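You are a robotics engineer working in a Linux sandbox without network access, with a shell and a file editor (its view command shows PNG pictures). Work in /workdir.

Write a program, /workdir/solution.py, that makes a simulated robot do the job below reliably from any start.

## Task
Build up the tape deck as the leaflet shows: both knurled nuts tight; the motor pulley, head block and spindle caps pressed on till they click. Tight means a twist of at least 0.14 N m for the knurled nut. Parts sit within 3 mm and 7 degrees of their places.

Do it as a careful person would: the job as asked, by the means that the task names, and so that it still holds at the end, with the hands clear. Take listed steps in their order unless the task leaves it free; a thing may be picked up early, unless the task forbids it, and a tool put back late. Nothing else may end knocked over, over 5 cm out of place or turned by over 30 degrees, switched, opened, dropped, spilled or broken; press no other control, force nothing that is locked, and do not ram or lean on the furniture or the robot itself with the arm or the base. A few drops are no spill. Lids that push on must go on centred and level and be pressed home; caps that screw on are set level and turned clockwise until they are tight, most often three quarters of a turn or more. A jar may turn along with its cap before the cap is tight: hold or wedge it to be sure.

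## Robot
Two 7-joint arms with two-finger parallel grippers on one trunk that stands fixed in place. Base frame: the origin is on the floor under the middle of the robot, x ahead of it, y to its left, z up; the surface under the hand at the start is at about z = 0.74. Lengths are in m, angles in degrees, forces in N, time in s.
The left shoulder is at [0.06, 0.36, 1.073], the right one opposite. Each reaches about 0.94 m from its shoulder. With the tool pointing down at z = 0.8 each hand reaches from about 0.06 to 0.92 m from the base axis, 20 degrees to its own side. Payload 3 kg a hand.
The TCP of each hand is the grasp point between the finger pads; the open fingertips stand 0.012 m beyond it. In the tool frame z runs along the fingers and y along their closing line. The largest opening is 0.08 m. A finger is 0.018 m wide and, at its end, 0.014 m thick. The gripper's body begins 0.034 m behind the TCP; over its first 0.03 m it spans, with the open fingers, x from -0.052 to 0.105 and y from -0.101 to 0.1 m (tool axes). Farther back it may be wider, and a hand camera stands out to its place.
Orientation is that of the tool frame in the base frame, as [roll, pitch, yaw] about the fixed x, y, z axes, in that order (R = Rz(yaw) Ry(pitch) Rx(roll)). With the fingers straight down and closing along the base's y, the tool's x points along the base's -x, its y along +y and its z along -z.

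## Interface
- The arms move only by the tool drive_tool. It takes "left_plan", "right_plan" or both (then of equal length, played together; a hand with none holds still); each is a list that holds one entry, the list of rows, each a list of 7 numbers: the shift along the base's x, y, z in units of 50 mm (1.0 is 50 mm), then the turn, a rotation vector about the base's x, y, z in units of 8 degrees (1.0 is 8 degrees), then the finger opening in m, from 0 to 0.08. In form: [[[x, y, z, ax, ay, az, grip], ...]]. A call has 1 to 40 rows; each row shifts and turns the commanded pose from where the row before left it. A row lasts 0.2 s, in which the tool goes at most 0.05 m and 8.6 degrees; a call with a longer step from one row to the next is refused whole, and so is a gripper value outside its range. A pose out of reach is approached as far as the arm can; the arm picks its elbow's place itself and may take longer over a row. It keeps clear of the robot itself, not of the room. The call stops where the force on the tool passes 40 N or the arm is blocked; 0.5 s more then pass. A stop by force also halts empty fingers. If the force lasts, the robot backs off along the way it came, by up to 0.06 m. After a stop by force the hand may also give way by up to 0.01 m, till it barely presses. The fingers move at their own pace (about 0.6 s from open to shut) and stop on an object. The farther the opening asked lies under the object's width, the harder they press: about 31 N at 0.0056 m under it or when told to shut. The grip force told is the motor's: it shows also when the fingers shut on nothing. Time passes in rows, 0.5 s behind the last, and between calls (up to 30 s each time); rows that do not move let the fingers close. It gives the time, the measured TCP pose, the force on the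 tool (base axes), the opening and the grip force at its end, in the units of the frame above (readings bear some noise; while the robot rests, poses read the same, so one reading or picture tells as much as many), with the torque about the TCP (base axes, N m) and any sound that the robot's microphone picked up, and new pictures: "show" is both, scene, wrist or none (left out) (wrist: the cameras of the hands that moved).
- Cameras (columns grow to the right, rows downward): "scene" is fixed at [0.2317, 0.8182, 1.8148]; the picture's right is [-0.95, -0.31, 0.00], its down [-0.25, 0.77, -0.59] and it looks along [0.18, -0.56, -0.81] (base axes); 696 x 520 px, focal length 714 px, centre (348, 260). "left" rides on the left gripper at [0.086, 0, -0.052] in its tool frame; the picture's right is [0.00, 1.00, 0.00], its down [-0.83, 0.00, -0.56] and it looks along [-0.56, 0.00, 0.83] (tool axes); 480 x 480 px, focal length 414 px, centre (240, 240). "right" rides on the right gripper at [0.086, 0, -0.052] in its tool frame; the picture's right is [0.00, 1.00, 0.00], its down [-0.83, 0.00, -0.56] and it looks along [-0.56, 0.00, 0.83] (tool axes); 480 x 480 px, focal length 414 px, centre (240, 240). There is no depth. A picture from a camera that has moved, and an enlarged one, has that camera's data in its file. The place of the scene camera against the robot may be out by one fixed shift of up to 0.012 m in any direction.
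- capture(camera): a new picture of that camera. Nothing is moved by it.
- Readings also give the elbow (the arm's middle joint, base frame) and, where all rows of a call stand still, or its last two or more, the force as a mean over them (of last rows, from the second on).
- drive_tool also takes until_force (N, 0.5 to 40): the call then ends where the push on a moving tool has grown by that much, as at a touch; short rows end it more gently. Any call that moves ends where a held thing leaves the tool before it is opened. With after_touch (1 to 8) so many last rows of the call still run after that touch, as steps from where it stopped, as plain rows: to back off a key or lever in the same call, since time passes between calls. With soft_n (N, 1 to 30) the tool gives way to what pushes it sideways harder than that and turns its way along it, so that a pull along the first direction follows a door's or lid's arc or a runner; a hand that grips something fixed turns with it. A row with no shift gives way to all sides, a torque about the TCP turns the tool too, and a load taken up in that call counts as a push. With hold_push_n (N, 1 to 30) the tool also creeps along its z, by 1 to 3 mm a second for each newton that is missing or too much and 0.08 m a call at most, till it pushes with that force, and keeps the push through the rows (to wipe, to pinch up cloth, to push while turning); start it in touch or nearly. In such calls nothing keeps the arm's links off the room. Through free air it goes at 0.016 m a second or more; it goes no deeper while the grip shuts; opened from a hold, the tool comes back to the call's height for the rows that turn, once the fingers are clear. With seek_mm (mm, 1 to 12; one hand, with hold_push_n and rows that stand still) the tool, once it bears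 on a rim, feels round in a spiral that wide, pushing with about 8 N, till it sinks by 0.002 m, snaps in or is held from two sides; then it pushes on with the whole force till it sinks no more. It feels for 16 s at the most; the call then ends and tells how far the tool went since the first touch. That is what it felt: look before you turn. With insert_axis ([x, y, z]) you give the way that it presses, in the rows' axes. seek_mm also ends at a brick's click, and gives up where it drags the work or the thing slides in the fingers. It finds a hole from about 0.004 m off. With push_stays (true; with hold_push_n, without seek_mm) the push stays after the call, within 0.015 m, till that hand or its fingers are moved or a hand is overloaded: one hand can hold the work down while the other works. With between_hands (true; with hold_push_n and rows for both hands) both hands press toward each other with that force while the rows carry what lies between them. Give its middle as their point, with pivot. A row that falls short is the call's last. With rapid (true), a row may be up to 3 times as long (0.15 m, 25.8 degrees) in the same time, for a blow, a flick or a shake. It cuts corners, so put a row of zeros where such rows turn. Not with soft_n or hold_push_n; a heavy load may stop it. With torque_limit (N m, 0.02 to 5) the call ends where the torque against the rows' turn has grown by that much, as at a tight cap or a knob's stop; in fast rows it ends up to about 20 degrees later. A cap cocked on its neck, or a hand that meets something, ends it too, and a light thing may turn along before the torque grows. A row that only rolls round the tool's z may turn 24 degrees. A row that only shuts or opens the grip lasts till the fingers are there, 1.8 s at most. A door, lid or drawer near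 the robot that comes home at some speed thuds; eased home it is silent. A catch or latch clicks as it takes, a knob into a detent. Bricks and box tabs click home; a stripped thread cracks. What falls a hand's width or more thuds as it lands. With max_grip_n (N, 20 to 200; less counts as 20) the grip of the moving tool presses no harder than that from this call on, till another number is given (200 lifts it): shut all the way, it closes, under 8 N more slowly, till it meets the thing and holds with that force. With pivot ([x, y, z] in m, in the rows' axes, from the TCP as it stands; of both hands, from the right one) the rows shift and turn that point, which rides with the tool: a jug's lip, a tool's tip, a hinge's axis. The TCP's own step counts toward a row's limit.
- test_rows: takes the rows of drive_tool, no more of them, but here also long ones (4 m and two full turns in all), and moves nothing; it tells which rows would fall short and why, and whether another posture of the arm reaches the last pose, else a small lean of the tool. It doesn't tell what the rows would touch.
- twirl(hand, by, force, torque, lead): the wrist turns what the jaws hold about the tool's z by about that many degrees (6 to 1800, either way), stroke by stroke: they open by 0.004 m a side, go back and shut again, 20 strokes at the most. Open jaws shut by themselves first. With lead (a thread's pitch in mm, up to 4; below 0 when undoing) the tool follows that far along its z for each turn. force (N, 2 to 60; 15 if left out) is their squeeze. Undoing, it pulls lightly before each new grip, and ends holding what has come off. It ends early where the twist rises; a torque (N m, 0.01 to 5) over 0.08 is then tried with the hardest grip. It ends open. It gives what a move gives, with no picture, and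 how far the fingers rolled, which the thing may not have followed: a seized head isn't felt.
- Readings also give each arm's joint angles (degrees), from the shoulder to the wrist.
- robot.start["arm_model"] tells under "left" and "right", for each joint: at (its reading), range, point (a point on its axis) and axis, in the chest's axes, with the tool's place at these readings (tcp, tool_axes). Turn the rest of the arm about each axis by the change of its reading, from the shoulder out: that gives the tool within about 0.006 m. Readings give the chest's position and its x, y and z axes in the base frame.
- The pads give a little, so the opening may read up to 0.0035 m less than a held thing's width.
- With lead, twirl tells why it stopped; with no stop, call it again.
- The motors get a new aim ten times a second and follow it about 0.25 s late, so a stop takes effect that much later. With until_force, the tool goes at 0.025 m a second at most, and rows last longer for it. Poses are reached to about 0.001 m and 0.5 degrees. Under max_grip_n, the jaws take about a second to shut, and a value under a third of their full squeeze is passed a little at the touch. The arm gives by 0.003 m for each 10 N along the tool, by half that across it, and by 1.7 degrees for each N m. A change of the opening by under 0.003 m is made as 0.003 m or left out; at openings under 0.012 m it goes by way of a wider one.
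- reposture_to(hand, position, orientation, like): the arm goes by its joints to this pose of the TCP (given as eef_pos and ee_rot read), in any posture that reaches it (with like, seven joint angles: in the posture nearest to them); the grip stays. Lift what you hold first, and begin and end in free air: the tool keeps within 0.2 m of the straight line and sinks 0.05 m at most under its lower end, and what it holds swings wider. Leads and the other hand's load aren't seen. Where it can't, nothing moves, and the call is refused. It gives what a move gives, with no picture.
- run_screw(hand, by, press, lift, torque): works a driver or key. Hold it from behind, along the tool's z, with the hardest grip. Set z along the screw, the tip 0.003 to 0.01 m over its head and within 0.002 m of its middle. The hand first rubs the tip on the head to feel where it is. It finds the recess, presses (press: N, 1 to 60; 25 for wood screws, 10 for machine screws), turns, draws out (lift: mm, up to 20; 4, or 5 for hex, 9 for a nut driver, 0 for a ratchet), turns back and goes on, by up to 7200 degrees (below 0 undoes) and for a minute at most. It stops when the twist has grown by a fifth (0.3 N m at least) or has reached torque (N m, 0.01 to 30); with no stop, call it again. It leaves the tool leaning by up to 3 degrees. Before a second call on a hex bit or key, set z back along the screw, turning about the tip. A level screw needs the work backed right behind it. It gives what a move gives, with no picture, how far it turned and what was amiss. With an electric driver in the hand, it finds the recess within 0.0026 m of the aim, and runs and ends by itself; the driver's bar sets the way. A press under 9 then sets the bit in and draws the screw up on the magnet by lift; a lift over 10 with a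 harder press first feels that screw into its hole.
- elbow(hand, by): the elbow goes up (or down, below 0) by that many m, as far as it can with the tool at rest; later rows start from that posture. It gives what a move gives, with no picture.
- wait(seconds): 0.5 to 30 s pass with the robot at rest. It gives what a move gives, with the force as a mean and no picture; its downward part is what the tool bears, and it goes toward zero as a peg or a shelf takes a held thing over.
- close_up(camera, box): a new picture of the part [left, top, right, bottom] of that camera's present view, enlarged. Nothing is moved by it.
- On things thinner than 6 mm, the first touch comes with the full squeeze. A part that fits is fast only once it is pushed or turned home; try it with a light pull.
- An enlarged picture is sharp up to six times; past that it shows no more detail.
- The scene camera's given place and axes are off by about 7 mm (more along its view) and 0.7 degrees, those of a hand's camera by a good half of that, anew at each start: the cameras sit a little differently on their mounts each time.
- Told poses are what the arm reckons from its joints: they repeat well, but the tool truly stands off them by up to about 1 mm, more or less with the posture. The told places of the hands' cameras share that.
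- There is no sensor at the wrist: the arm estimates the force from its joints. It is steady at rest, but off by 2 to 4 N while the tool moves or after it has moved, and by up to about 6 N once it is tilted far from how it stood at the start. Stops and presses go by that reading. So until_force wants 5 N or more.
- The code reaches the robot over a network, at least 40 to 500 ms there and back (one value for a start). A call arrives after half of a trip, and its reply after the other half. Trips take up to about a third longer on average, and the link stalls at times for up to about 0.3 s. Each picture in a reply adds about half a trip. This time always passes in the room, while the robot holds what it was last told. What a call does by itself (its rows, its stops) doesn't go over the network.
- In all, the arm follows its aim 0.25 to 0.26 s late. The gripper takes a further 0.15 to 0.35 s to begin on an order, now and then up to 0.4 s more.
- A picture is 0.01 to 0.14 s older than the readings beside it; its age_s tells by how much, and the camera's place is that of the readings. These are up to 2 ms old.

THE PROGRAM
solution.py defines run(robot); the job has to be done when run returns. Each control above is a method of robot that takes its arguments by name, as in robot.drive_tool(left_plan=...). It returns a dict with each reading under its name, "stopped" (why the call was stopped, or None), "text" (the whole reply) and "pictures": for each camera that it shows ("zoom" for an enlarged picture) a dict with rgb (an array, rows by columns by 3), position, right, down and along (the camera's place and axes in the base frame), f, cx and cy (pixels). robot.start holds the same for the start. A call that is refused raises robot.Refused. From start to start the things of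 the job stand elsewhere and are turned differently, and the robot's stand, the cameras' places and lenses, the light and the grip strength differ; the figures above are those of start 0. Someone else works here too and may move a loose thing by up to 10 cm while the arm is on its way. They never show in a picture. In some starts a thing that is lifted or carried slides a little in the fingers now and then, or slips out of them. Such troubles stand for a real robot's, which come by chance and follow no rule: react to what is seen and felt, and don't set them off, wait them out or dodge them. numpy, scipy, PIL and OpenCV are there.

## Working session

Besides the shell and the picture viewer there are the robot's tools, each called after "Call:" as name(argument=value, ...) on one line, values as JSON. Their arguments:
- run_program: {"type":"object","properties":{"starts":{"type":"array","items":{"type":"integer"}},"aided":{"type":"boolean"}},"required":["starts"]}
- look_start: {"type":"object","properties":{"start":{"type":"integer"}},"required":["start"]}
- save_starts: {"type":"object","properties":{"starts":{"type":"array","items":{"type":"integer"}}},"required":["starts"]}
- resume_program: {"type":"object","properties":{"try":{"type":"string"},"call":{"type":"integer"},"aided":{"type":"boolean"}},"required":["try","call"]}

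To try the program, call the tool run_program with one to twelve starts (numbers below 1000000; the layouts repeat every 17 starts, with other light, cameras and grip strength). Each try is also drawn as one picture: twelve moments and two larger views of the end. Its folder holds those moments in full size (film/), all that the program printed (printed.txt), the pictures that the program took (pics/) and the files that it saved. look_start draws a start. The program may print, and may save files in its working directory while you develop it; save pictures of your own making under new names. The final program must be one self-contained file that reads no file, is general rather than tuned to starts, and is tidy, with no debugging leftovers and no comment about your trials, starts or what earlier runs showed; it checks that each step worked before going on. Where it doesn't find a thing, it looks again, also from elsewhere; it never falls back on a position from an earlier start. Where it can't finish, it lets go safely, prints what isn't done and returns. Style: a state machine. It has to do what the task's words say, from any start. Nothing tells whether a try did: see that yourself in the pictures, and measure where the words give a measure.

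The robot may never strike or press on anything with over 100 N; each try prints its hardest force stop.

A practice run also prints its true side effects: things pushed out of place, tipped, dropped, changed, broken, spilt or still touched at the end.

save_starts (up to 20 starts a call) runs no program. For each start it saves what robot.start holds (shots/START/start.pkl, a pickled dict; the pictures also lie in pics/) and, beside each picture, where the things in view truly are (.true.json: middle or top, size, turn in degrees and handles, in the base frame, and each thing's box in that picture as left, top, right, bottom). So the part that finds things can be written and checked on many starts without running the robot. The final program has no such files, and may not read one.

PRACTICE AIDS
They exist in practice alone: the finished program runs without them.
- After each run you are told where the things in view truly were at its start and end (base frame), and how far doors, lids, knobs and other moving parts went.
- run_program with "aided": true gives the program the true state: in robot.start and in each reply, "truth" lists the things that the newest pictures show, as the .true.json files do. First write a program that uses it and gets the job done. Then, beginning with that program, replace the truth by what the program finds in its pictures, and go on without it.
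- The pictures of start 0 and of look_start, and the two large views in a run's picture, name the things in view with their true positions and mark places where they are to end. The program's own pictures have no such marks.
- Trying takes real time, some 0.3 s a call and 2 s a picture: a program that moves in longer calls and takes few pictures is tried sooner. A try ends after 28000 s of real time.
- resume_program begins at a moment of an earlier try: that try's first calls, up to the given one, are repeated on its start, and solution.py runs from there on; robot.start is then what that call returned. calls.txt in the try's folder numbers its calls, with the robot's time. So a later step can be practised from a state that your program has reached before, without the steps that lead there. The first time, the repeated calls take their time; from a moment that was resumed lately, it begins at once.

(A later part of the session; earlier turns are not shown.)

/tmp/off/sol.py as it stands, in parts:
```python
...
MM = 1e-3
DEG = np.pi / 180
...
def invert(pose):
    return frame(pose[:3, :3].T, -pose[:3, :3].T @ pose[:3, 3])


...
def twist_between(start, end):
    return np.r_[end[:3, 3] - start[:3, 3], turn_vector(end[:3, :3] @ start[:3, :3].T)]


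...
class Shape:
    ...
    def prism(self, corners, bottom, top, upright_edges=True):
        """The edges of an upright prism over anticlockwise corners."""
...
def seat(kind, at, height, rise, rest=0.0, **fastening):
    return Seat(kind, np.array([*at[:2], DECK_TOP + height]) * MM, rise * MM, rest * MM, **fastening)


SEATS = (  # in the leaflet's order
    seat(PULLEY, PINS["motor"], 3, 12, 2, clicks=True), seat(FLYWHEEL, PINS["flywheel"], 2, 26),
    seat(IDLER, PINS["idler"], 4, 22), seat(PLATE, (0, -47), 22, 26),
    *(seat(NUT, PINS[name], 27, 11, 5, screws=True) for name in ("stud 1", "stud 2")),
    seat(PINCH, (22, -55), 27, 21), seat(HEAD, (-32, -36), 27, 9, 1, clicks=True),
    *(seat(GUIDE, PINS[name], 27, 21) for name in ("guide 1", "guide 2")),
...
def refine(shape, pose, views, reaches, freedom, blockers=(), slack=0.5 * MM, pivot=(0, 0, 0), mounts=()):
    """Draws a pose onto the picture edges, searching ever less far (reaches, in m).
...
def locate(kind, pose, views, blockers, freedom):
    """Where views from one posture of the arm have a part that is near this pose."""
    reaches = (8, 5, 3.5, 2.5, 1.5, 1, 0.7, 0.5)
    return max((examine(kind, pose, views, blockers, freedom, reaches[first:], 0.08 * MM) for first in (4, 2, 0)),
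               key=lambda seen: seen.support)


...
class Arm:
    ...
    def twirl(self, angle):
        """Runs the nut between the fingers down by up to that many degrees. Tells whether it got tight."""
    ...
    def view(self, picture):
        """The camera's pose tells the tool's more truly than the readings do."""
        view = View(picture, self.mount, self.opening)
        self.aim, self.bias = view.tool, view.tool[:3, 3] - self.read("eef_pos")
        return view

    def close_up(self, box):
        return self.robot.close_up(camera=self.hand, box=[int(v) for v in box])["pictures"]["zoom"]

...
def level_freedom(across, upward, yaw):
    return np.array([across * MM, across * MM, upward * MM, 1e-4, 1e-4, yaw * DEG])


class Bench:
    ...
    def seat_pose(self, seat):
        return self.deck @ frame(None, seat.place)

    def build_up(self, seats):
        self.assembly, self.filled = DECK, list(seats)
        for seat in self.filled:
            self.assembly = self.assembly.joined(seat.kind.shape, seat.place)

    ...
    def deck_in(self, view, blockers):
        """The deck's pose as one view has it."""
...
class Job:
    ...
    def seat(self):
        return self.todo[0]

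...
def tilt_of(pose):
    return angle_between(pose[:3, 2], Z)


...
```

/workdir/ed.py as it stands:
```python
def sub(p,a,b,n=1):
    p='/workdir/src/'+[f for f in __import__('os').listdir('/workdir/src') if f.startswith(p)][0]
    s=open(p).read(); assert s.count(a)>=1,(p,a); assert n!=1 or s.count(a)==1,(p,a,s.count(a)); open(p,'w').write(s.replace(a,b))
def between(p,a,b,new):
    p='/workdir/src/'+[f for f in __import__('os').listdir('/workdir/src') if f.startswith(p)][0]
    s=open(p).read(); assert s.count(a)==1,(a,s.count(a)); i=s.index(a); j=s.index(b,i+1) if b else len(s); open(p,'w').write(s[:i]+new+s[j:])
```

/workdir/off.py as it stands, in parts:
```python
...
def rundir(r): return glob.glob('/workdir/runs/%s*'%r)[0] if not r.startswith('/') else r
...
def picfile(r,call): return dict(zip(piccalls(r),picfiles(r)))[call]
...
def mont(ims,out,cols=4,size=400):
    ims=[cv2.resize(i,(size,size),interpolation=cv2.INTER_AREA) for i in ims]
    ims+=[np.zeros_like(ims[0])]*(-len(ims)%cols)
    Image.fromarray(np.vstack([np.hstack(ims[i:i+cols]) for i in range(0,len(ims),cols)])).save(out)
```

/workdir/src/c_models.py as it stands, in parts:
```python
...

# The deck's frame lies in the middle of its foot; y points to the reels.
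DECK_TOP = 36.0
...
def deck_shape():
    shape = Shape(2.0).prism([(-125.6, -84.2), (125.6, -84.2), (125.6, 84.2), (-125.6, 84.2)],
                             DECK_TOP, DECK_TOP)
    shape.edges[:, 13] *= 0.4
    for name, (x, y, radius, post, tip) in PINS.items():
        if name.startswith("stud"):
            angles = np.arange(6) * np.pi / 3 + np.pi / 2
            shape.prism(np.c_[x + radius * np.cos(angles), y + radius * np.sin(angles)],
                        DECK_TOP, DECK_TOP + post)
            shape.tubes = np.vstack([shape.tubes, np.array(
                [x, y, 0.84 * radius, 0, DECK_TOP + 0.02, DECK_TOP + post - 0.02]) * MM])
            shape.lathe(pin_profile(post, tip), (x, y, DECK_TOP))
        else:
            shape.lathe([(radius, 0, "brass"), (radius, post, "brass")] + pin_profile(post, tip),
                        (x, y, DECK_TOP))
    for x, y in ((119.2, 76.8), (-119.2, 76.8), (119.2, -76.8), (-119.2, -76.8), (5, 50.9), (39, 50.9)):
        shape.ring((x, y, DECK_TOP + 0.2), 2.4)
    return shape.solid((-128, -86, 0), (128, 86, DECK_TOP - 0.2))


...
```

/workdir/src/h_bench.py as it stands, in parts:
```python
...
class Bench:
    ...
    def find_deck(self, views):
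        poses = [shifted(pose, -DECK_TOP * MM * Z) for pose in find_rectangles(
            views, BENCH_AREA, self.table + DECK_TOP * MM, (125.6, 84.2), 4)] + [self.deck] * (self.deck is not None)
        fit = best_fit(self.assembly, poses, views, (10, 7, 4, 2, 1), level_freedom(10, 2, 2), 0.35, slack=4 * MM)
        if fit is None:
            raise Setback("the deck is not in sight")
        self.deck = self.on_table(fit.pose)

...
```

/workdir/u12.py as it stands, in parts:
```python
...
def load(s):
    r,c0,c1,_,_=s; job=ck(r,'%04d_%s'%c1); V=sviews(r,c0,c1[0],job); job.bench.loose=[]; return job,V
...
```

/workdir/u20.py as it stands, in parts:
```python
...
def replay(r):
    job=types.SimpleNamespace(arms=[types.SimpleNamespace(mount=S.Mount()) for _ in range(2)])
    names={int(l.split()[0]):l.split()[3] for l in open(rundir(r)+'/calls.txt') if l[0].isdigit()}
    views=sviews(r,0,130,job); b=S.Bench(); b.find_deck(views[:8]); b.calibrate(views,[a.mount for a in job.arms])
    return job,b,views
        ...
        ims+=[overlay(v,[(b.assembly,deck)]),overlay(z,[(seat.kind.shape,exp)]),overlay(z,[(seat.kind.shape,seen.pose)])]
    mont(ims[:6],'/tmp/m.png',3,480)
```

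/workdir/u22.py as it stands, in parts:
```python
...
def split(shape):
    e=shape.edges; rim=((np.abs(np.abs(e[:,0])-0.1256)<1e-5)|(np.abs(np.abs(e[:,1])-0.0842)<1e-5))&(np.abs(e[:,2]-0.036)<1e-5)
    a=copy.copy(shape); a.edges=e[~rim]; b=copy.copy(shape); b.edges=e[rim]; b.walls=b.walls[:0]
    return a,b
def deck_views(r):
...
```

```bash
cd /workdir && cat > /tmp/c.py <<'EOF'
import sys; sys.path.insert(0,'/workdir')
from u22 import *
import collections,pickle
res=collections.defaultdict(list)
S.note=lambda *a:None
for s in (100,101,102,103,105,106,107,108,109):
    r='029_start%d'%s
    for v,job,bl,state in deck_views(r):
        b=job.bench; b.build_up(b.filled)
        fit=S.refine(b.assembly,b.deck,[v],np.array((4,3,2,1.5,1,0.7))*MM,S.level_freedom(2,0.6,0.4),bl,slack=0.05*MM)
        res[job.seat.kind.name].append((*S.twist_between(b.deck,fit.pose)[[0,1,2,5]]*1e3,fit.support))
pickle.dump(dict(res),open(sys.argv[1],'wb'))
EOF
python /tmp/c.py /tmp/old.pkl
python - <<'EOF'
from ed import *
sub('c_','''prism([(-125.6, -84.2), (125.6, -84.2), (125.6, 84.2), (-125.6, 84.2)],''','''prism([(-125.6, -82.5), (125.6, -82.5), (125.6, 84.4), (-125.6, 84.4)],''')
sub('c_','''((119.2, 76.8), (-119.2, 76.8), (119.2, -76.8), (-119.2, -76.8), (5, 50.9), (39, 50.9))''','''((119.2, 77.9), (-119.2, 77.9), (119.2, -76.1), (-119.2, -76.1), (5, 50.9), (39, 50.9))''')
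sub('c_','''# The deck's frame lies in the middle of its foot; y points to the reels.''','''# The deck's frame lies about in the middle of its foot; y points to the reels.''')
sub('h_','''DECK_TOP * MM, (125.6, 84.2), 4)]''','''DECK_TOP * MM, (125.6, 83.5), 4)]''')
EOF
python /tmp/c.py /tmp/new.pkl; python - <<'EOF'
import pickle,numpy as np
np.set_printoptions(precision=2,suppress=True)
o=pickle.load(open('/tmp/old.pkl','rb')); n=pickle.load(open('/tmp/new.pkl','rb'))
for k in o:
    a,b=np.array(o[k]),np.array(n[k])
    print('%-14s dz old %.2f sd %.2f [%.1f %.1f]  new %.2f sd %.2f [%.1f %.1f]  support %.2f -> %.2f (min %.2f) max xy change %.2f'%(k,*[x for y in (a[:,2],b[:,2]) for x in (y.mean(),y.std(),y.min(),y.max())],a[:,4].mean(),b[:,4].mean(),b[:,4].min(),np.abs(a-b)[:,:2].max()))
EOF
python u20.py
```

```text
motor pulley   dz old -0.03 sd 0.27 [-0.4 0.4]  new -0.07 sd 0.27 [-0.5 0.3]  support 0.77 -> 0.79 (min 0.74) max xy change 0.09
flywheel       dz old 0.04 sd 0.22 [-0.3 0.4]  new -0.02 sd 0.26 [-0.5 0.4]  support 0.73 -> 0.77 (min 0.70) max xy change 0.25
idler wheel    dz old 0.29 sd 0.23 [-0.1 0.7]  new 0.27 sd 0.23 [-0.2 0.7]  support 0.75 -> 0.76 (min 0.73) max xy change 0.07
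head plate     dz old 0.02 sd 0.37 [-0.8 0.6]  new 0.10 sd 0.27 [-0.3 0.7]  support 0.67 -> 0.69 (min 0.61) max xy change 0.62
knurled nut    dz old -0.04 sd 0.35 [-0.7 0.8]  new -0.03 sd 0.34 [-0.7 0.8]  support 0.71 -> 0.73 (min 0.60) max xy change 0.30
pinch roller   dz old 0.08 sd 0.35 [-0.4 0.7]  new 0.10 sd 0.35 [-0.4 0.7]  support 0.73 -> 0.73 (min 0.66) max xy change 0.16
head block     dz old -0.10 sd 0.24 [-0.7 0.3]  new -0.07 sd 0.23 [-0.6 0.3]  support 0.71 -> 0.71 (min 0.65) max xy change 0.17
guide roller   dz old -0.02 sd 0.37 [-0.9 0.6]  new -0.00 sd 0.34 [-0.8 0.6]  support 0.71 -> 0.72 (min 0.67) max xy change 0.18
reel table     dz old -0.01 sd 0.32 [-0.6 0.6]  new -0.05 sd 0.28 [-0.7 0.4]  support 0.69 -> 0.70 (min 0.63) max xy change 0.22
spindle cap    dz old 0.20 sd 0.46 [-1.2 1.0]  new 0.17 sd 0.45 [-1.3 1.1]  support 0.69 -> 0.69 (min 0.64) max xy change 0.34
calibrated 0.7933 [0.56 0.13 0.74] ([-0.37  0.85  6.28  2.52  6.51 -2.71] [ 3.15  0.79 -2.79  5.04 -4.23  7.5 ])
14
  deck 0.8177 0.4068 [-0.18  0.09 -0.18 -0.25]
195 4 0.75 [-0.39 -0.04  0.88] 0.504584655365145
195 2 0.75 [-0.38 -0.03  0.88] 0.5031179980803768
195 0 0.75 [-0.38 -0.04  0.87] 0.5022008483724084
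  deck 0.813 0.4536 [-0.02  0.08  0.02 -0.45]
208 4 0.77 [-0.36  0.03  0.79] 0.496880020481443
208 2 0.77 [-0.36  0.04  0.79] 0.49822039337275464
208 0 0.77 [-0.34  0.03  0.77] 0.46830752672421344
  deck 0.8181 0.4411 [ 0.02  0.16  0.14 -0.31]
221 4 0.76 [-0.38  0.09  0.78] 0.48193368733878467
221 2 0.76 [-0.4   0.08  0.79] 0.5049568939240358
221 0 0.76 [-0.4   0.09  0.8 ] 0.510463066323581
  deck 0.8236 0.454 [-0.15  0.35  0.15 -0.14]
234 4 0.76 [-0.4   0.07  0.88] 0.4628155829789113
234 2 0.76 [-0.4   0.06  0.88] 0.4616682957694665
234 0 0.76 [-0.4   0.06  0.89] 0.45934415093358444
```

```bash
cd /workdir && ls runs/031_start120 runs/029_start100; grep -n -B3 -A8 twirl runs/031_start120/calls.txt | cut -c1-100
```

```text
runs/029_start100:
calls.txt
ck
film
film.png
log.txt
o
pics
printed.txt
solution.py

runs/031_start120:
calls.txt
film
film.png
pics
printed.txt
solution.py
303-303 450.9 s drive_tool
304-304 451.2 s capture
305-305 454.3 s drive_tool
306:306 517.5 s twirl
307:307 578.2 s twirl
308:308 600.2 s twirl
309-309 602.0 s drive_tool
310-310 603.6 s drive_tool
311-311 610.3 s drive_tool
312-312 611.7 s drive_tool
313-313 613.6 s drive_tool
314-314 613.9 s capture
315-315 614.4 s close_up
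316-316 615.1 s test_rows
--
392-392 764.0 s drive_tool
393-393 764.3 s capture
394-394 767.4 s drive_tool
395:395 831.0 s twirl
396:396 891.9 s twirl
397:397 916.7 s twirl
398-398 918.5 s drive_tool
399-399 920.1 s drive_tool
400-400 927.0 s drive_tool
401-401 928.2 s drive_tool
402-402 930.3 s drive_tool
403-403 930.6 s capture
404-404 931.1 s close_up
405-405 932.0 s test_rows
```

```bash
cd /workdir && for r in runs/029_* runs/026_*; do echo $r $(grep -v "^    " $r/log.txt | grep "  twirl\|  wrung\|^TIGHTEN" | sed 's/knurled nut.*//; s/  */ /g' | tr '\n' '|' | cut -c1-420); done
```

```text
runs/029_start100 TIGHTEN t=384 | twirl 3294 1120 7 [510.528 -11.183 822.952]| twirl 2174 900 6 [510.228 -11.183 821.452]| twirl 1274 136 3 [510.028 -11.083 821.552]| wrung 21.5 (-0.02 0.03 0.02)|TIGHTEN t=595 | twirl 3287 1110 7 [680.191 15.928 822.588]| twirl 2177 900 6 [680.091 15.828 820.488]| twirl 1277 333 4 [679.091 15.728 820.088]| wrung 22.2 (-0.08 -0.02 -0.13)|
runs/029_start101 TIGHTEN t=561 | twirl 3225 1040 7 [418.382 55.627 823.468]| twirl 2185 900 6 [418.282 55.327 821.968]| twirl 1285 263 4 [418.082 55.127 821.768]| wrung 23.8 (-0.3 -0.08 0)|TIGHTEN t=798 | twirl 3115 1130 7 [ 415.644 -117.234 821.54 ]| twirl 1985 900 6 [ 415.344 -117.534 820.04 ]| twirl 1085 164 3 [ 415.144 -117.234 819.94 ]| wrung 23.6 (0.14 -0.03 -0.07)|
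runs/029_start102 TIGHTEN t=448 | twirl 3155 1120 7 [582.298 94.843 823.712]| twirl 2035 900 6 [582.298 94.743 822.212]| twirl 1135 136 3 [581.398 94.543 822.212]| wrung 28.9 (-0.4 0.11 -0.05)|TIGHTEN t=712 | twirl 3117 1130 7 [424.23 162.392 822.541]| twirl 1987 900 6 [424.23 162.092 822.141]| twirl 1087 136 3 [424.03 162.592 821.841]| wrung 25.1 (-0.26 -0.03 0)|
runs/029_start103 TIGHTEN t=410 | twirl 3129 1010 7 [568.221 178.006 822.805]| twirl 2119 900 6 [568.421 177.906 820.105]| twirl 1219 286 4 [568.221 178.206 820.205]| wrung 28.1 (0.12 0.39 0.12)|TIGHTEN t=771 | twirl 3125 1130 7 [396.483 188.119 824.016]| twirl 1995 900 6 [396.483 188.719 824.316]| twirl 1095 136 3 [396.683 188.219 825.216]| wrung 28 (0.23 0.12 0.11)|
runs/029_start104 TIGHTEN t=421 | twirl 2760 1020 7 [616.7 46.39 822.723]| twirl 1740 900 6 [616.6 46.59 822.123]| twirl 839.8 261 4 [616. 45.99 821.523]| wrung 32.1 (0.33 0.41 0.01)|
runs/029_start105 TIGHTEN t=432 | twirl 3079 1120 7 [532.169 -23.701 822.52 ]| twirl 1959 900 6 [532.169 -24.101 822.22 ]| twirl 1059 164 3 [531.969 -23.601 822.42 ]| wrung 27.5 (-0.09 0.09 -0.12)|TIGHTEN t=654 | twirl 3187 1110 7 [688.528 -94.14 823.368]| twirl 2077 890 6 [688.428 -94.74 821.268]| twirl 1187 184 4 [688.228 -94.54 820.868]| wrung 26.8 (-0.07 0.06 -0.11)|
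runs/029_start106 TIGHTEN t=585 | twirl 3039 1130 7 [455.917 6.741 823.396]| twirl 1909 900 6 [455.617 6.741 823.296]| twirl 1009 136 3 [455.417 7.241 823.196]| wrung 27.7 (0.04 0.16 -0.04)|TIGHTEN t=808 | twirl 2849 1130 7 [612.267 77.334 823.811]| twirl 1719 900 6 [612.067 78.134 821.811]| twirl 818.7 130 3 [612.267 77.934 822.111]| wrung 27.9 (-0.17 0.13 0.02)|
runs/029_start107 TIGHTEN t=407 | twirl 3107 1120 7 [674.059 83.528 823.045]| twirl 1987 900 6 [673.759 83.528 822.045]| twirl 1087 272 6 [674.359 83.428 822.345]| wrung 27.5 (-0.1 -0.06 0.09)|TIGHTEN t=638 | twirl 3163 1130 7 [521.529 163.061 823. ]| twirl 2033 900 6 [520.829 164.361 822. ]| twirl 1133 135 3 [520.029 163.061 822.1 ]| wrung 26.9 (0.14 -0.02 -0.01)|
runs/029_start108 TIGHTEN t=431 | twirl 2944 1130 7 [472.233 131.077 822.291]| twirl 1814 900 6 [471.433 132.577 822.091]| twirl 913.7 136 3 [471.833 131.677 822.291]| wrung 28.9 (0.22 -0.15 0.03)|TIGHTEN t=785 | twirl 3048 1130 7 [452.149 -38.792 821.628]| twirl 1918 900 6 [451.449 -38.492 820.528]| twirl 1018 135 3 [450.749 -38.792 820.828]| wrung 28.7 (0.13 -0.07 0.16)|
runs/029_start109 TIGHTEN t=400 | twirl 3102 1140 7 [511.254 175.348 823.2 ]| twirl 1962 890 6 [510.754 175.148 822.3 ]| twirl 1072 195 5 [510.754 174.748 823. ]| wrung 26.8 (-0.02 -0.03 0)|TIGHTEN t=623 | twirl 3096 1130 7 [504.742 2.441 823.723]| twirl 1966 900 6 [504.142 2.641 822.623]| twirl 1066 136 3 [503.942 2.841 822.723]| wrung 27.1 (0.14 0.06 -0.11)|
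runs/026_start69 TIGHTEN t=413 | twirl 3194 1010 7 [569.832 176.995 824.112]| twirl 2184 900 6 [569.532 177.395 823.312]| twirl 1284 261 4 [569.932 177.695 823.212]| wrung 25.5 (-0.11 -0.07 0.05)|TIGHTEN t=760 | twirl 2882 1030 7 [398.432 188.628 822.488]| twirl 1852 900 6 [398.032 189.228 821.388]| twirl 952.1 251 4 [397.832 188.628 821.388]| wrung 25.4 (-0.18 -0.14 0.06)|
runs/026_start70 TIGHTEN t=581 | twirl 2727 1020 7 [616.319 46.51 822.001]| twirl 1707 900 6 [616.219 46.81 820.401]| twirl 807.1 261 4 [615.819 46.31 820.301]| wrung 23.8 (-0.32 0.07 0.09)|TIGHTEN t=866 | twirl 3160 1120 7 [604.203 218.361 821.88 ]| twirl 2040 900 6 [603.403 218.961 819.28 ]| twirl 1140 136 3 [603.403 218.961 818.18 ]| wrung 23.7 (-0.01 0.32 0.15)|
runs/026_start71 TIGHTEN t=338 | twirl 3356 1130 7 [533.949 -23.791 821.186]| twirl 2226 900 6 [534.149 -23.791 819.386]| twirl 1326 163 3 [533.849 -23.491 818.786]| wrung 27.7 (0.06 0.02 -0.08)|TIGHTEN t=565 | twirl 2985 1100 7 [691.187 -94.016 823.2 ]| twirl 1885 900 6 [691.087 -94.216 821.8 ]| twirl 985.4 135 3 [691.587 -94.016 821.3 ]| wrung 24.8 (0.04 0.09 -0.06)|
runs/026_start73 TIGHTEN t=494 | twirl 3028 1120 7 [674.184 84.081 824.205]| twirl 1908 900 6 [674.384 83.781 823.205]| twirl 1008 135 3 [674.384 83.781 823.405]| wrung 29.9 (0.14 0.04 0.2)|TIGHTEN t=703 | twirl 3065 1130 7 [521.572 162.211 824.195]| twirl 1935 900 6 [521.572 161.911 824.195]| twirl 1035 135 3 [521.272 162.011 824.495]| wrung 29.6 (0.23 -0.06 0.25)|
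runs/026_start74
runs/026_start77 TIGHTEN t=382 | twirl 3068 1130 7 [561.647 266.219 823.373]| twirl 1938 900 6 [560.847 266.319 822.873]| twirl 1038 135 3 [561.047 266.319 822.373]| wrung 30.1 (0.18 -0.27 0.02)|TIGHTEN t=685 | twirl 2976 1120 7 [561.261 94.273 822.203]| twirl 1856 900 6 [560.761 94.173 821.603]| twirl 956.2 141 3 [560.861 94.073 821.703]| wrung 28.8 (0.24 0.14 -0.09)|
runs/026_start78 TIGHTEN t=450 | twirl 3399 1040 7 [ 407.335 -101.141 822.906]| twirl 2359 900 6 [ 407.535 -100.741 820.806]| twirl 1459 234 4 [ 407.135 -100.741 820.106]| wrung 24.7 (-0.26 -0.11 0.05)|TIGHTEN t=669 | twirl 2823 1120 7 [546.762 -1.293 822.055]| twirl 1703 910 6 [546.662 -0.793 819.855]| twirl 792.7 253 7 [546.462 -0.393 820.655]| wrung 25.1 (-0.08 0.07 -0.37)|
runs/026_start80 TIGHTEN t=483 | twirl 2933 1130 7 [547.363 111.063 821.771]| twirl 1803 900 6 [547.163 111.563 820.971]| twirl 903.4 434 8 [546.563 112.563 822.171]| twirl 469.4 2 2 [546.863 112.063 822.171]| wrung 26 (0.22 0.06 -0.05)|TIGHTEN t=781 | twirl 3262 1110 7 [714.746 75.59 823.135]| twirl 2152 900 6 [714.746 74.79 822.035]| twirl 1252 184 4 [714.446 74.79 821.935]| wrung 26.2 (0.2 0.09 -0.06)|
runs/026_start83 TIGHTEN t=380 | twirl 3133 1120 7 [511.099 -11.907 823.294]| twirl 2013 900 6 [510.899 -11.907 821.394]| twirl 1113 254 7 [511.099 -11.707 821.494]| wrung 24.2 (0.1 -0.11 0.17)|TIGHTEN t=622 | twirl 3115 1110 7 [679.959 15.48 822.77 ]| twirl 2005 900 6 [679.859 15.18 821.17 ]| twirl 1105 184 4 [679.859 15.48 820.77 ]| wrung 24 (0.13 0.09 0)|
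runs/026_start84 TIGHTEN t=516 | twirl 2959 1040 7 [418.402 54.561 820.506]| twirl 1919 900 6 [417.702 54.761 818.406]| twirl 1019 235 4 [417.802 55.061 818.106]| wrung 30.3 (0.16 -0.22 0.35)|TIGHTEN t=728 | twirl 3255 1130 7 [ 417.155 -116.707 824.308]| twirl 2125 900 6 [ 416.755 -116.707 826.408]| twirl 1225 135 3 [ 416.555 -116.807 826.308]| wrung 30 (-0.03 -0.1 0.09)|
```

```bash
cd /workdir && cat > /tmp/c.py <<'EOF'
import sys; sys.path.insert(0,'/workdir')
from u20 import *
ims=[]
for r in ('031_start120','031_start122','031_start125'):
    job,b,views=replay(r)
    calls=[(int(l.split()[0]),l.split()[3]) for l in open(rundir(r)+'/calls.txt') if l[0].isdigit()]
    ends=[c for (c,n),(c2,n2) in zip(calls,calls[1:]) if n=='twirl' and n2!='twirl']
    for k,e in enumerate(ends):
        c=next(c for c,n in calls if c>e and n=='capture')
        b.build_up(S.SEATS[:4+k]); seat=S.SEATS[4+k]
        arm=job.arms['right' in os.path.basename(picfile(r,c))]
        v=view(r,c,arm,0.03); z=view(r,c+1,arm,0.03)
        exp=b.seat_pose(seat); deck=b.deck_in(v,[(seat.kind.shape,exp)]); exp=deck@S.invert(b.deck)@exp
        seen=S.locate(seat.kind,exp,[z],[(b.assembly,deck)],np.r_[0.3*MM,0.3*MM,3*MM,2*DEG,2*DEG,DEG])
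        print(r,c,'%.2f'%seen.support,S.twist_between(exp,seen.pose)[:3]*1e3,S.tilt_of(seen.pose)/DEG)
        ims+=[z.rgb]
mont(ims,'/tmp/m.png',3,480)
EOF
python /tmp/c.py; for r in runs/029_start102 runs/029_start106; do grep twirl $r/calls.txt | tr '\n' ' '; echo; done
```

```text
calibrated 0.7432 [0.48 0.14 0.74] ([ 2.76 -0.72 -1.77 -1.04  3.57 -4.06] [-1.22  2.05  2.77 -2.23  0.92 -3.63])
  deck 0.6848 0.4933 [-1.41  1.23  1.84  3.73]
031_start120 314 0.79 [ 0.19 -0.39  1.24] 0.6669045858010387
  deck 0.6668 0.8096 [ 0.76 -0.14 -0.47 10.28]
031_start120 403 0.78 [ 0.3  -0.2   0.16] 0.5571244961964036
calibrated 0.753 [ 0.63 -0.02  0.74] ([-5.66 -2.66 -2.04  0.77 -0.21 -3.69] [-0.47  0.61 -2.78 -3.65  6.27  3.79])
  deck 0.6739 0.8614 [-0.35  0.39  0.53 -0.5 ]
031_start122 284 0.78 [-0.16  0.38  0.23] 0.47577756621280404
  deck 0.682 1.088 [-0.91 -0.62 -0.27 -1.26]
031_start122 326 0.78 [-0.34  0.4   0.58] 0.3329875095599562
calibrated 0.7486 [0.51 0.04 0.74] ([ 0.34  0.91  7.86 -2.26  6.43  0.54] [-2.56 -0.59  4.43  2.38  1.96  1.31])
  deck 0.6645 0.8399 [-0.3  -0.03  0.5   3.09]
031_start125 324 0.77 [-0.28  0.28  0.27] 0.8390714843829479
  deck 0.7217 1.07 [ 0.11  0.05 -0.48  2.12]
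031_start125 373 0.79 [-0.55 -0.06  0.54] 0.6226237478965841
300 520.3 s twirl 301 581.9 s twirl 302 606.8 s twirl 365 784.4 s twirl 366 845.1 s twirl 367 870.0 s twirl 
344 655.9 s twirl 345 715.5 s twirl 346 739.9 s twirl 387 878.8 s twirl 388 938.4 s twirl 389 962.5 s twirl 
```

View /tmp/m.png

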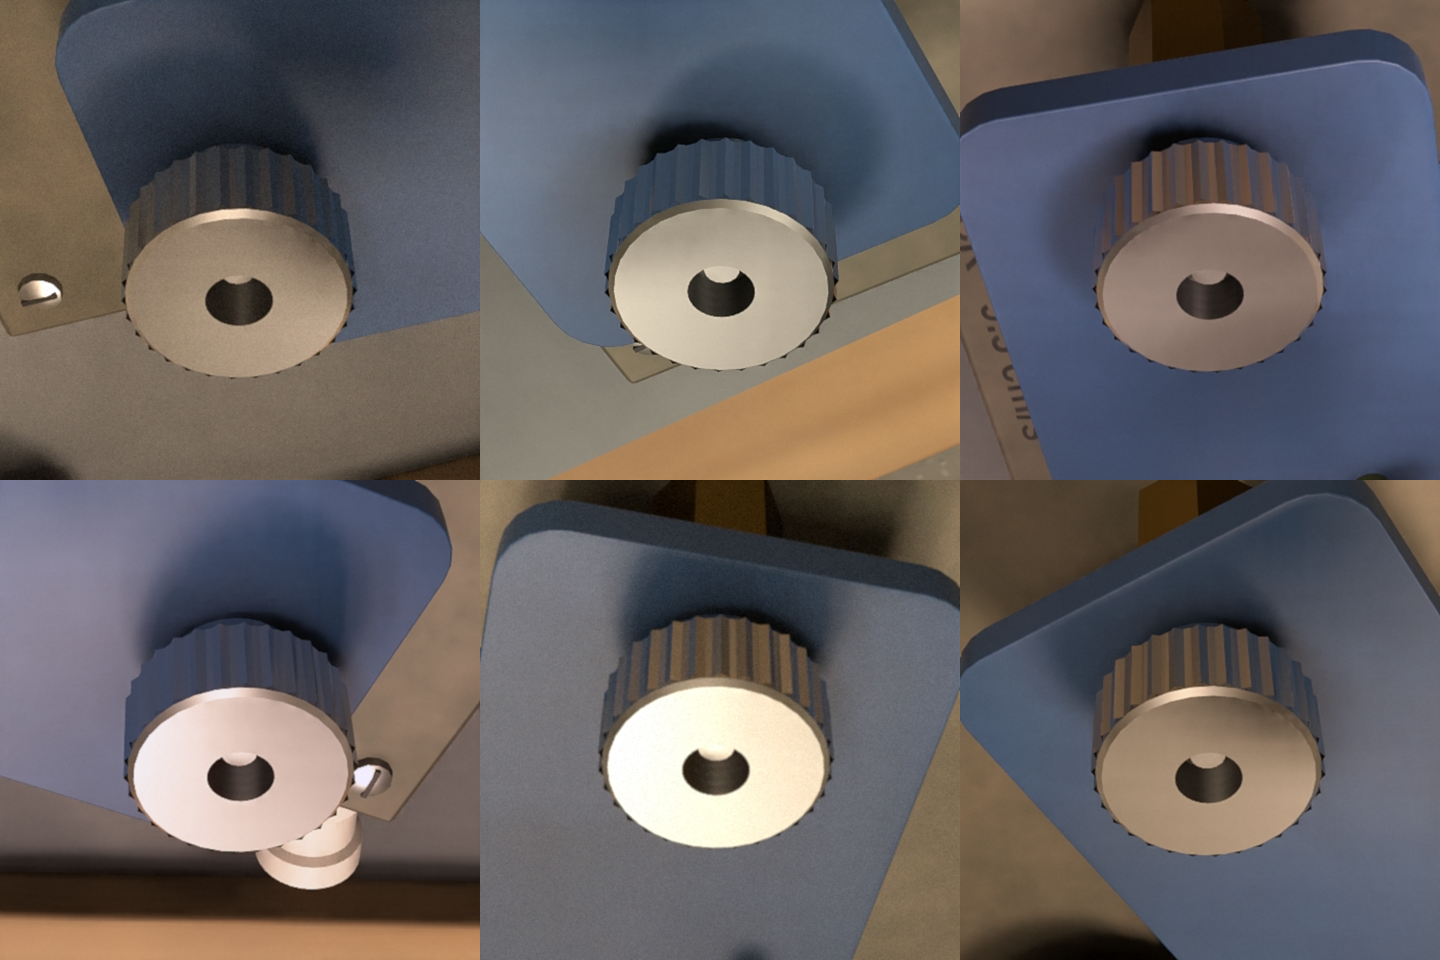

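```bash
cd /workdir && ls runs/031_start120/pics | awk -F_ '$1>355 && $1<400' | grep png | tr '\n' ' '; cat > solution.py <<'EOF'
def run(robot):
    print(robot.start["text"][:1500])
    import re
    hand = "left" if robot.start["left_grip_width"] < 0.05 else "right"
    for i in range(3):
        r = robot.twirl(hand=hand, by=900, force=30, torque=0.2, lead=0.8)
        print(i, {k: v for k, v in r.items() if k not in ("text", "pictures") and ("left" not in k and "right" not in k or hand in k)})
EOF
```

```text
356_right.png 357_zoom.png 363_zoom.png 366_zoom.png 371_zoom.png 374_zoom.png 380_left.png 387_zoom.png 390_zoom.png 393_zoom.png 396_zoom.png 
```

Call:
resume_program(try="031_start120", call=308)

```text
start 120: the program ran to its end; ended at 630 s after 3 calls; force stops 1, the hardest at 40 N; side effects: none; picture: runs/032_start120/film.png
truly, at the start (base frame, m): tape deck middle [0.48, 0.136, 0.785], turned 176.0 degrees; brass flywheel middle [0.351, -0.039, 0.773], turned 63.0 degrees; idler wheel middle [0.373, -0.133, 0.76], turned -140.0 degrees; reel table middle [0.475, -0.061, 0.763], turned -89.0 degrees; guide roller middle [0.63, -0.151, 0.759], turned 71.0 degrees; reel table middle [0.611, -0.034, 0.763], turned -172.0 degrees; guide roller middle [0.653, -0.205, 0.747], turned -171.0 degrees; head plate middle [0.49, 0.415, 0.775], turned 0.0 degrees; pinch roller middle [0.626, 0.347, 0.759], turned 70.0 degrees; motor pulley middle [0.457, -0.117, 0.758], turned 96.0 degrees; spindle cap middle [0.491, -0.134, 0.758], turned -94.0 degrees; spindle cap middle [0.538, -0.137, 0.758], turned -117.0 degrees; head block middle [0.643, 0.287, 0.758], turned -96.0 degrees; knurled nut middle [0.37, 0.321, 0.757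], turned 75.0 degrees; knurled nut middle [0.322, 0.387, 0.749], turned -94.0 degrees; wheel board middle [0.495, -0.103, 0.748], turned -89.0 degrees
truly, at the end (base frame, m): tape deck middle [0.479, 0.136, 0.785], turned 176.0 degrees; guide roller middle [0.63, -0.151, 0.759], turned 71.0 degrees; guide roller middle [0.653, -0.205, 0.747], turned -171.0 degrees; head plate middle [0.483, 0.183, 0.811], turned 176.0 degrees; pinch roller middle [0.626, 0.347, 0.759], turned 70.0 degrees; head block middle [0.643, 0.287, 0.758], turned -96.0 degrees; knurled nut middle [0.568, 0.178, 0.811], turned 98.0 degrees; knurled nut middle [0.322, 0.387, 0.749], turned -94.0 degrees; deck parts board middle [0.49, 0.38, 0.751], turned -90.0 degrees; tape deck leaflet middle [0.805, 0.104, 0.873], turned -96.0 degrees; wheel board middle [0.495, -0.103, 0.748], turned -89.0 degrees
oint angles: [-32.4, -30.6, -1.7, 138.5, -1.2, 72.2, -33.5]
left_elbow: [-0.0171, 0.3141, 1.387]
right_eef_pos: [0.5698, 0.1776, 0.8173]
right_ee_rot: [179.8, 0.5, -85.9]
right_ft_force: [1.3, 0.1, -1.6]
right_mean force: [1.13, 0.23, -1.74]
right_ft_torque: [0.01, 0.08, 0.09]
right_grip_width: 0.0291
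right_grasp_force: 0.2
right_joint angles: [32.6, 54.5, 19.1, 75.7, -18.9, 52.7, -38.5]
right_elbow: [0.3001, -0.1739, 1.1929]
chest position: [0.0, -0.0, 1.073]
chest axes: [[1.0, 0.0, 0.0], [0.0, 1.0, 0.0], [0.0, 0.0, 1.0]]
fingers rolled: 2.0
strokes: 2
stopped: the twist at the wrist rose to the torque asked for
0 {'stopped': 'the twist at the wrist rose to the torque asked for', 'time': 612.4, 'right_eef_pos': [0.5698, 0.1776, 0.8172], 'right_ee_rot': [179.8, 0.5, -91.8], 'right_ft_force': [-0.3, -0.1, -0.6], 'right_mean force': [-0.14, -0.19, -0.56], 'right_ft_torque': [0.05, -0.03, 0.07], 'right_grip_width': 0.0291, 'right_grasp_force': 0.0, 'right_joint angles': [33.3, 54.3, 18.0, 75.8, -17.8, 52.5, -33.0], 'right_elbow': [0.299, -0.1721, 1.194], 'chest position': [0.0, -0.0, 1.073], 'chest axes': [[1.0, 0.0, 0.0], [0.0, 1.0, 0.0], [0.0, 0.0, 1.0]], 'fingers rolled': 2.0, 'strokes': 2}
1 {'stopped': 'the twist at the wrist rose to the torque asked for', 'time': 624.8, 'right_eef_pos': [0.5694, 0.1776, 0.8172], 'right_ee_rot': [179.7, 0.4, -96.4], 'right_ft_force': [-0.1, 0.5, -1.2], 'right_mean force': [0.24, 0.39, -1.04], 'right_ft_torque': [-0.06, -0.2, 0.01], 'right_grip_width': 0.0291, 'right_grasp_force': 0.0, 'right_joint angles': [33.9, 54.1, 17.2, 75.9, -17.0, 52.4, -28.8], 'right_elbow': [0.2972, -0.171, 1.1938], 'chest position': [0.0, -0.0, 1.073], 'chest axes': [[1.0, 0.0, 0.0], [0.0, 1.0, 0.0], [0.0, 0.0, 1.0]], 'fingers rolled': 2.0, 'strokes': 2}
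2 {'stopped': 'the force on the tool passed its limit at 40 N (the readings are from after the stop); the commanded pose is now the measured one', 'time': 629.6, 'right_eef_pos': [0.5697, 0.1773, 0.8175], 'right_ee_rot': [179.7, 0.4, -100.2], 'right_ft_force': [-0.6, 0.2, 0.2], 'right_mean force': [0.06, 0.06, 1.42], 'right_ft_torque': [0.02, -0.12, 0.05], 'right_grip_width': 0.0291, 'right_grasp_force': 0.0, 'right_joint angles': [34.3, 53.9, 16.6, 76.0, -16.3, 52.3, -25.4], 'right_elbow': [0.296, -0.17, 1.195], 'chest position': [0.0, -0.0, 1.073], 'chest axes': [[1.0, 0.0, 0.0], [0.0, 1.0, 0.0], [0.0, 0.0, 1.0]], 'stops so far': '1, the hardest at 40 N', 'fingers rolled': 1.0, 'strokes': 1}
```

```bash
cd /workdir && cat > solution.py <<'EOF'
def run(robot):
    hand = "right"
    g = robot.start["right_grip_width"]
    robot.close_up(camera=hand, box=[120, 240, 360, 480])
    r = robot.drive_tool(right_plan=[[[0, 0, 0.1, 0, 0, 0, g]] + [[0, 0, 0, 0, 0, 0, g]] * 2])
    for i in range(3):
        r = robot.twirl(hand=hand, by=900, force=30, torque=0.2, lead=0.8)
        print(i, r["time"], r["stopped"], r["right_eef_pos"], r["right_ee_rot"], r["fingers rolled"], r["strokes"])
    r = robot.drive_tool(right_plan=[[[0, 0, 0.4, 0, 0, 0, g]] * 2])
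    robot.close_up(camera=hand, box=[170, 200, 310, 340])
EOF
```

```text
(no output)
```

Call:
resume_program(try="031_start120", call=308)

```text
start 120: the program ran to its end; ended at 665 s after 7 calls; force stops 0; side effects: none; picture: runs/033_start120/film.png
truly, at the start (base frame, m): tape deck middle [0.48, 0.136, 0.785], turned 176.0 degrees; brass flywheel middle [0.351, -0.039, 0.773], turned 63.0 degrees; idler wheel middle [0.373, -0.133, 0.76], turned -140.0 degrees; reel table middle [0.475, -0.061, 0.763], turned -89.0 degrees; guide roller middle [0.63, -0.151, 0.759], turned 71.0 degrees; reel table middle [0.611, -0.034, 0.763], turned -172.0 degrees; guide roller middle [0.653, -0.205, 0.747], turned -171.0 degrees; head plate middle [0.49, 0.415, 0.775], turned 0.0 degrees; pinch roller middle [0.626, 0.347, 0.759], turned 70.0 degrees; motor pulley middle [0.457, -0.117, 0.758], turned 96.0 degrees; spindle cap middle [0.491, -0.134, 0.758], turned -94.0 degrees; spindle cap middle [0.538, -0.137, 0.758], turned -117.0 degrees; head block middle [0.643, 0.287, 0.758], turned -96.0 degrees; knurled nut middle [0.37, 0.321, 0.757], turned 75.0 degrees; knurled nut middle [0.322, 0.387, 0.749], turned -94.0 degrees; wheel board middle [0.495, -0.103, 0.748], turned -89.0 degrees
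truly, at the end (base frame, m): tape deck middle [0.48, 0.135, 0.785], turned 176.0 degrees; brass flywheel middle [0.461, 0.177, 0.801], turned 130.0 degrees; guide roller middle [0.63, -0.151, 0.759], turned 71.0 degrees; guide roller middle [0.653, -0.205, 0.747], turned -171.0 degrees; head plate middle [0.483, 0.183, 0.811], turned 176.0 degrees; pinch roller middle [0.626, 0.347, 0.759], turned 70.0 degrees; head block middle [0.643, 0.287, 0.758], turned -96.0 degrees; knurled nut middle [0.569, 0.178, 0.81], turned 32.0 degrees; knurled nut middle [0.322, 0.387, 0.749], turned -94.0 degrees; tape deck leaflet middle [0.805, 0.104, 0.873], turned -96.0 degrees; deck parts board middle [0.49, 0.38, 0.751], turned -90.0 degrees; wheel board middle [0.495, -0.103, 0.748], turned -89.0 degrees
0 639.4 the twist at the wrist rose to the torque asked for [0.5693, 0.1767, 0.8194] [179.6, 0.4, -114.9] 421.0 5
1 651.5 the twist at the wrist rose to the torque asked for [0.5693, 0.1766, 0.8194] [179.6, 0.4, -119.5] 2.0 2
2 663.8 the twist at the wrist rose to the torque asked for [0.5694, 0.1766, 0.8194] [179.5, 0.5, -120.7] 1.0 2
```

```bash
cd /workdir && for r in runs/029_* runs/026_*; do grep -v "^    " $r/log.txt | grep "^[A-Z]" | grep -A1 "^TIGHTEN" | grep -v "^--" | sed 's/t=[0-9]* knurled nut//' | paste - - ; done | cut -c1-120
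```

```text
TIGHTEN  left [ 39  22   0 120   0  37   0]	CHECK  left [  -7   34   47  118  -38   42 -150]
TIGHTEN  left [ 14  42  18  87 -15  52   6]	CHECK  left [   3   47   32   87  -30   52 -135]
TIGHTEN  right [ 43  17   5 127  -2  35   2]	CHECK  right [ 55  19  -5 127   3  32  17]
TIGHTEN  left [ 35  25  17 116 -12  40  10]	CHECK  left [   1   41   54  115  -46   46 -179]
TIGHTEN  left [ 38  22 -11 120   6  37  -6]	CHECK  left [ -16   32   44  118  -34   41 -152]
TIGHTEN  left [ 12   0  16 154   1  25  -1]	CHECK  left [ -36    5   63  153  -10   24 -169]
TIGHTEN  right [46 47  0 76  0 55  0]	CHECK  right [39 48  9 77 -8 54 13]
TIGHTEN  left [ 20  -5   7 160   0  24  -2]	CHECK  left [ -33   -7   63  160   16   23 -201]
TIGHTEN  right [42 37 -7 95  5 47  1]	CHECK  right [29 39  8 93 -7 48 13]
TIGHTEN  left [ 31  25   7 114  -4  40   3]	CHECK  left [  -7   39   49  112  -42   47 -175]
TIGHTEN  left [ 25  57  18  61 -16  63   8]	CHECK  left [ 29  57  11  60 -11  62 -45]
TIGHTEN  left [ 25  15  15 131  -7  33   6]	CHECK  left [ -15   29   55  130  -39   37 -157]
TIGHTEN  left [  6  28  21 111 -15  42  12]	CHECK  left [ -10   36   40  110  -32   44 -138]
TIGHTEN  left [30 35 -7 98  5 46  0]	CHECK  left [-14  48  46  96 -42  54   3]
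TIGHTEN  left [ 17  11   5 137  -2  31   2]	CHECK  left [ -31   22   52  136  -31   34 -163]
TIGHTEN  left [ 21   7   7 143  -1  29   2]	CHECK  left [ -29   17   54  141  -28   31 -153]
TIGHTEN  left [ 41  19   3 125  -2  34   0]	CHECK  left [  -3   30   48  124  -37   39 -139]
TIGHTEN  left [ 24   9  -2 140   0  29   4]	CHECK  left [ -32   19   51  138  -28   32 -161]
TIGHTEN  left [ 46  20  -7 122   5  36  -1]	CHECK  left [  -7   31   46  121  -33   41 -136]
TIGHTEN  right [45 47  1 77 -2 55  1]	CHECK  right [38 48 10 77 -9 54  9]
TIGHTEN  right [ 45  31  14 106 -10  43   8]	CHECK  right [ 49  32   9 105  -7  42   0]
TIGHTEN  right [41 37 -6 93  5 48  0]	CHECK  right [26 39 11 94 -8 46  1]
TIGHTEN  left [ 12  18   2 125  -1  35  -2]	CHECK  left [ -29   29   43  123  -34   38 -165]
TIGHTEN  left [ 28  25  10 114  -7  40   9]	CHECK  left [  -8   41   51  111  -43   48 -183]
TIGHTEN  left [ 28  56  11  60 -10  63   0]	CHECK  left [  19   60   28   60  -27   64 -153]
TIGHTEN  left [25 34 -1 99  1 45  0]	CHECK  left [  -7   43   36   97  -31   50 -146]
TIGHTEN  left [ 19  11   3 137   0  30   1]	CHECK  left [ -30   20   51  136  -31   32 -164]
TIGHTEN  left [  0  12  10 136  -4  31   4]	CHECK  left [ -33   19   42  135  -25   31 -148]
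TIGHTEN  left [ 22  20   5 123  -3  36   0]	CHECK  left [ -17   30   45  122  -36   40 -156]
TIGHTEN  right [ 44   2  -7 150   0  26   1]	CHECK  right [ 41   4  -4 150   3  23 -19]
TIGHTEN  left [ 31  25   4 115  -2  39   3]	CHECK  left [ 24  27  12 115  -9  37   0]
TIGHTEN  left [ 25  17   1 128  -1  34   1]	CHECK  left [-10  23  36 127 -23  35 -41]
TIGHTEN  left [18 42  6 85 -5 52  0]	CHECK  left [ 10  44  16  85 -14  51 -59]
TIGHTEN  left [ 39  22   0 119   0  37  -1]	CHECK  left [ 25  24  13 119 -10  37   6]
TIGHTEN  left [29 40 -1 88  1 50 -2]	CHECK  left [ 14  43  17  87 -14  51 -56]
TIGHTEN  right [ 53  17  -4 127   2  34  -1]	CHECK  right [ 42  19   6 127  -3  33 -32]
TIGHTEN  left [ 36  24  17 117 -11  38   9]	CHECK  left [   5   37   50  115  -41   46 -152]
```

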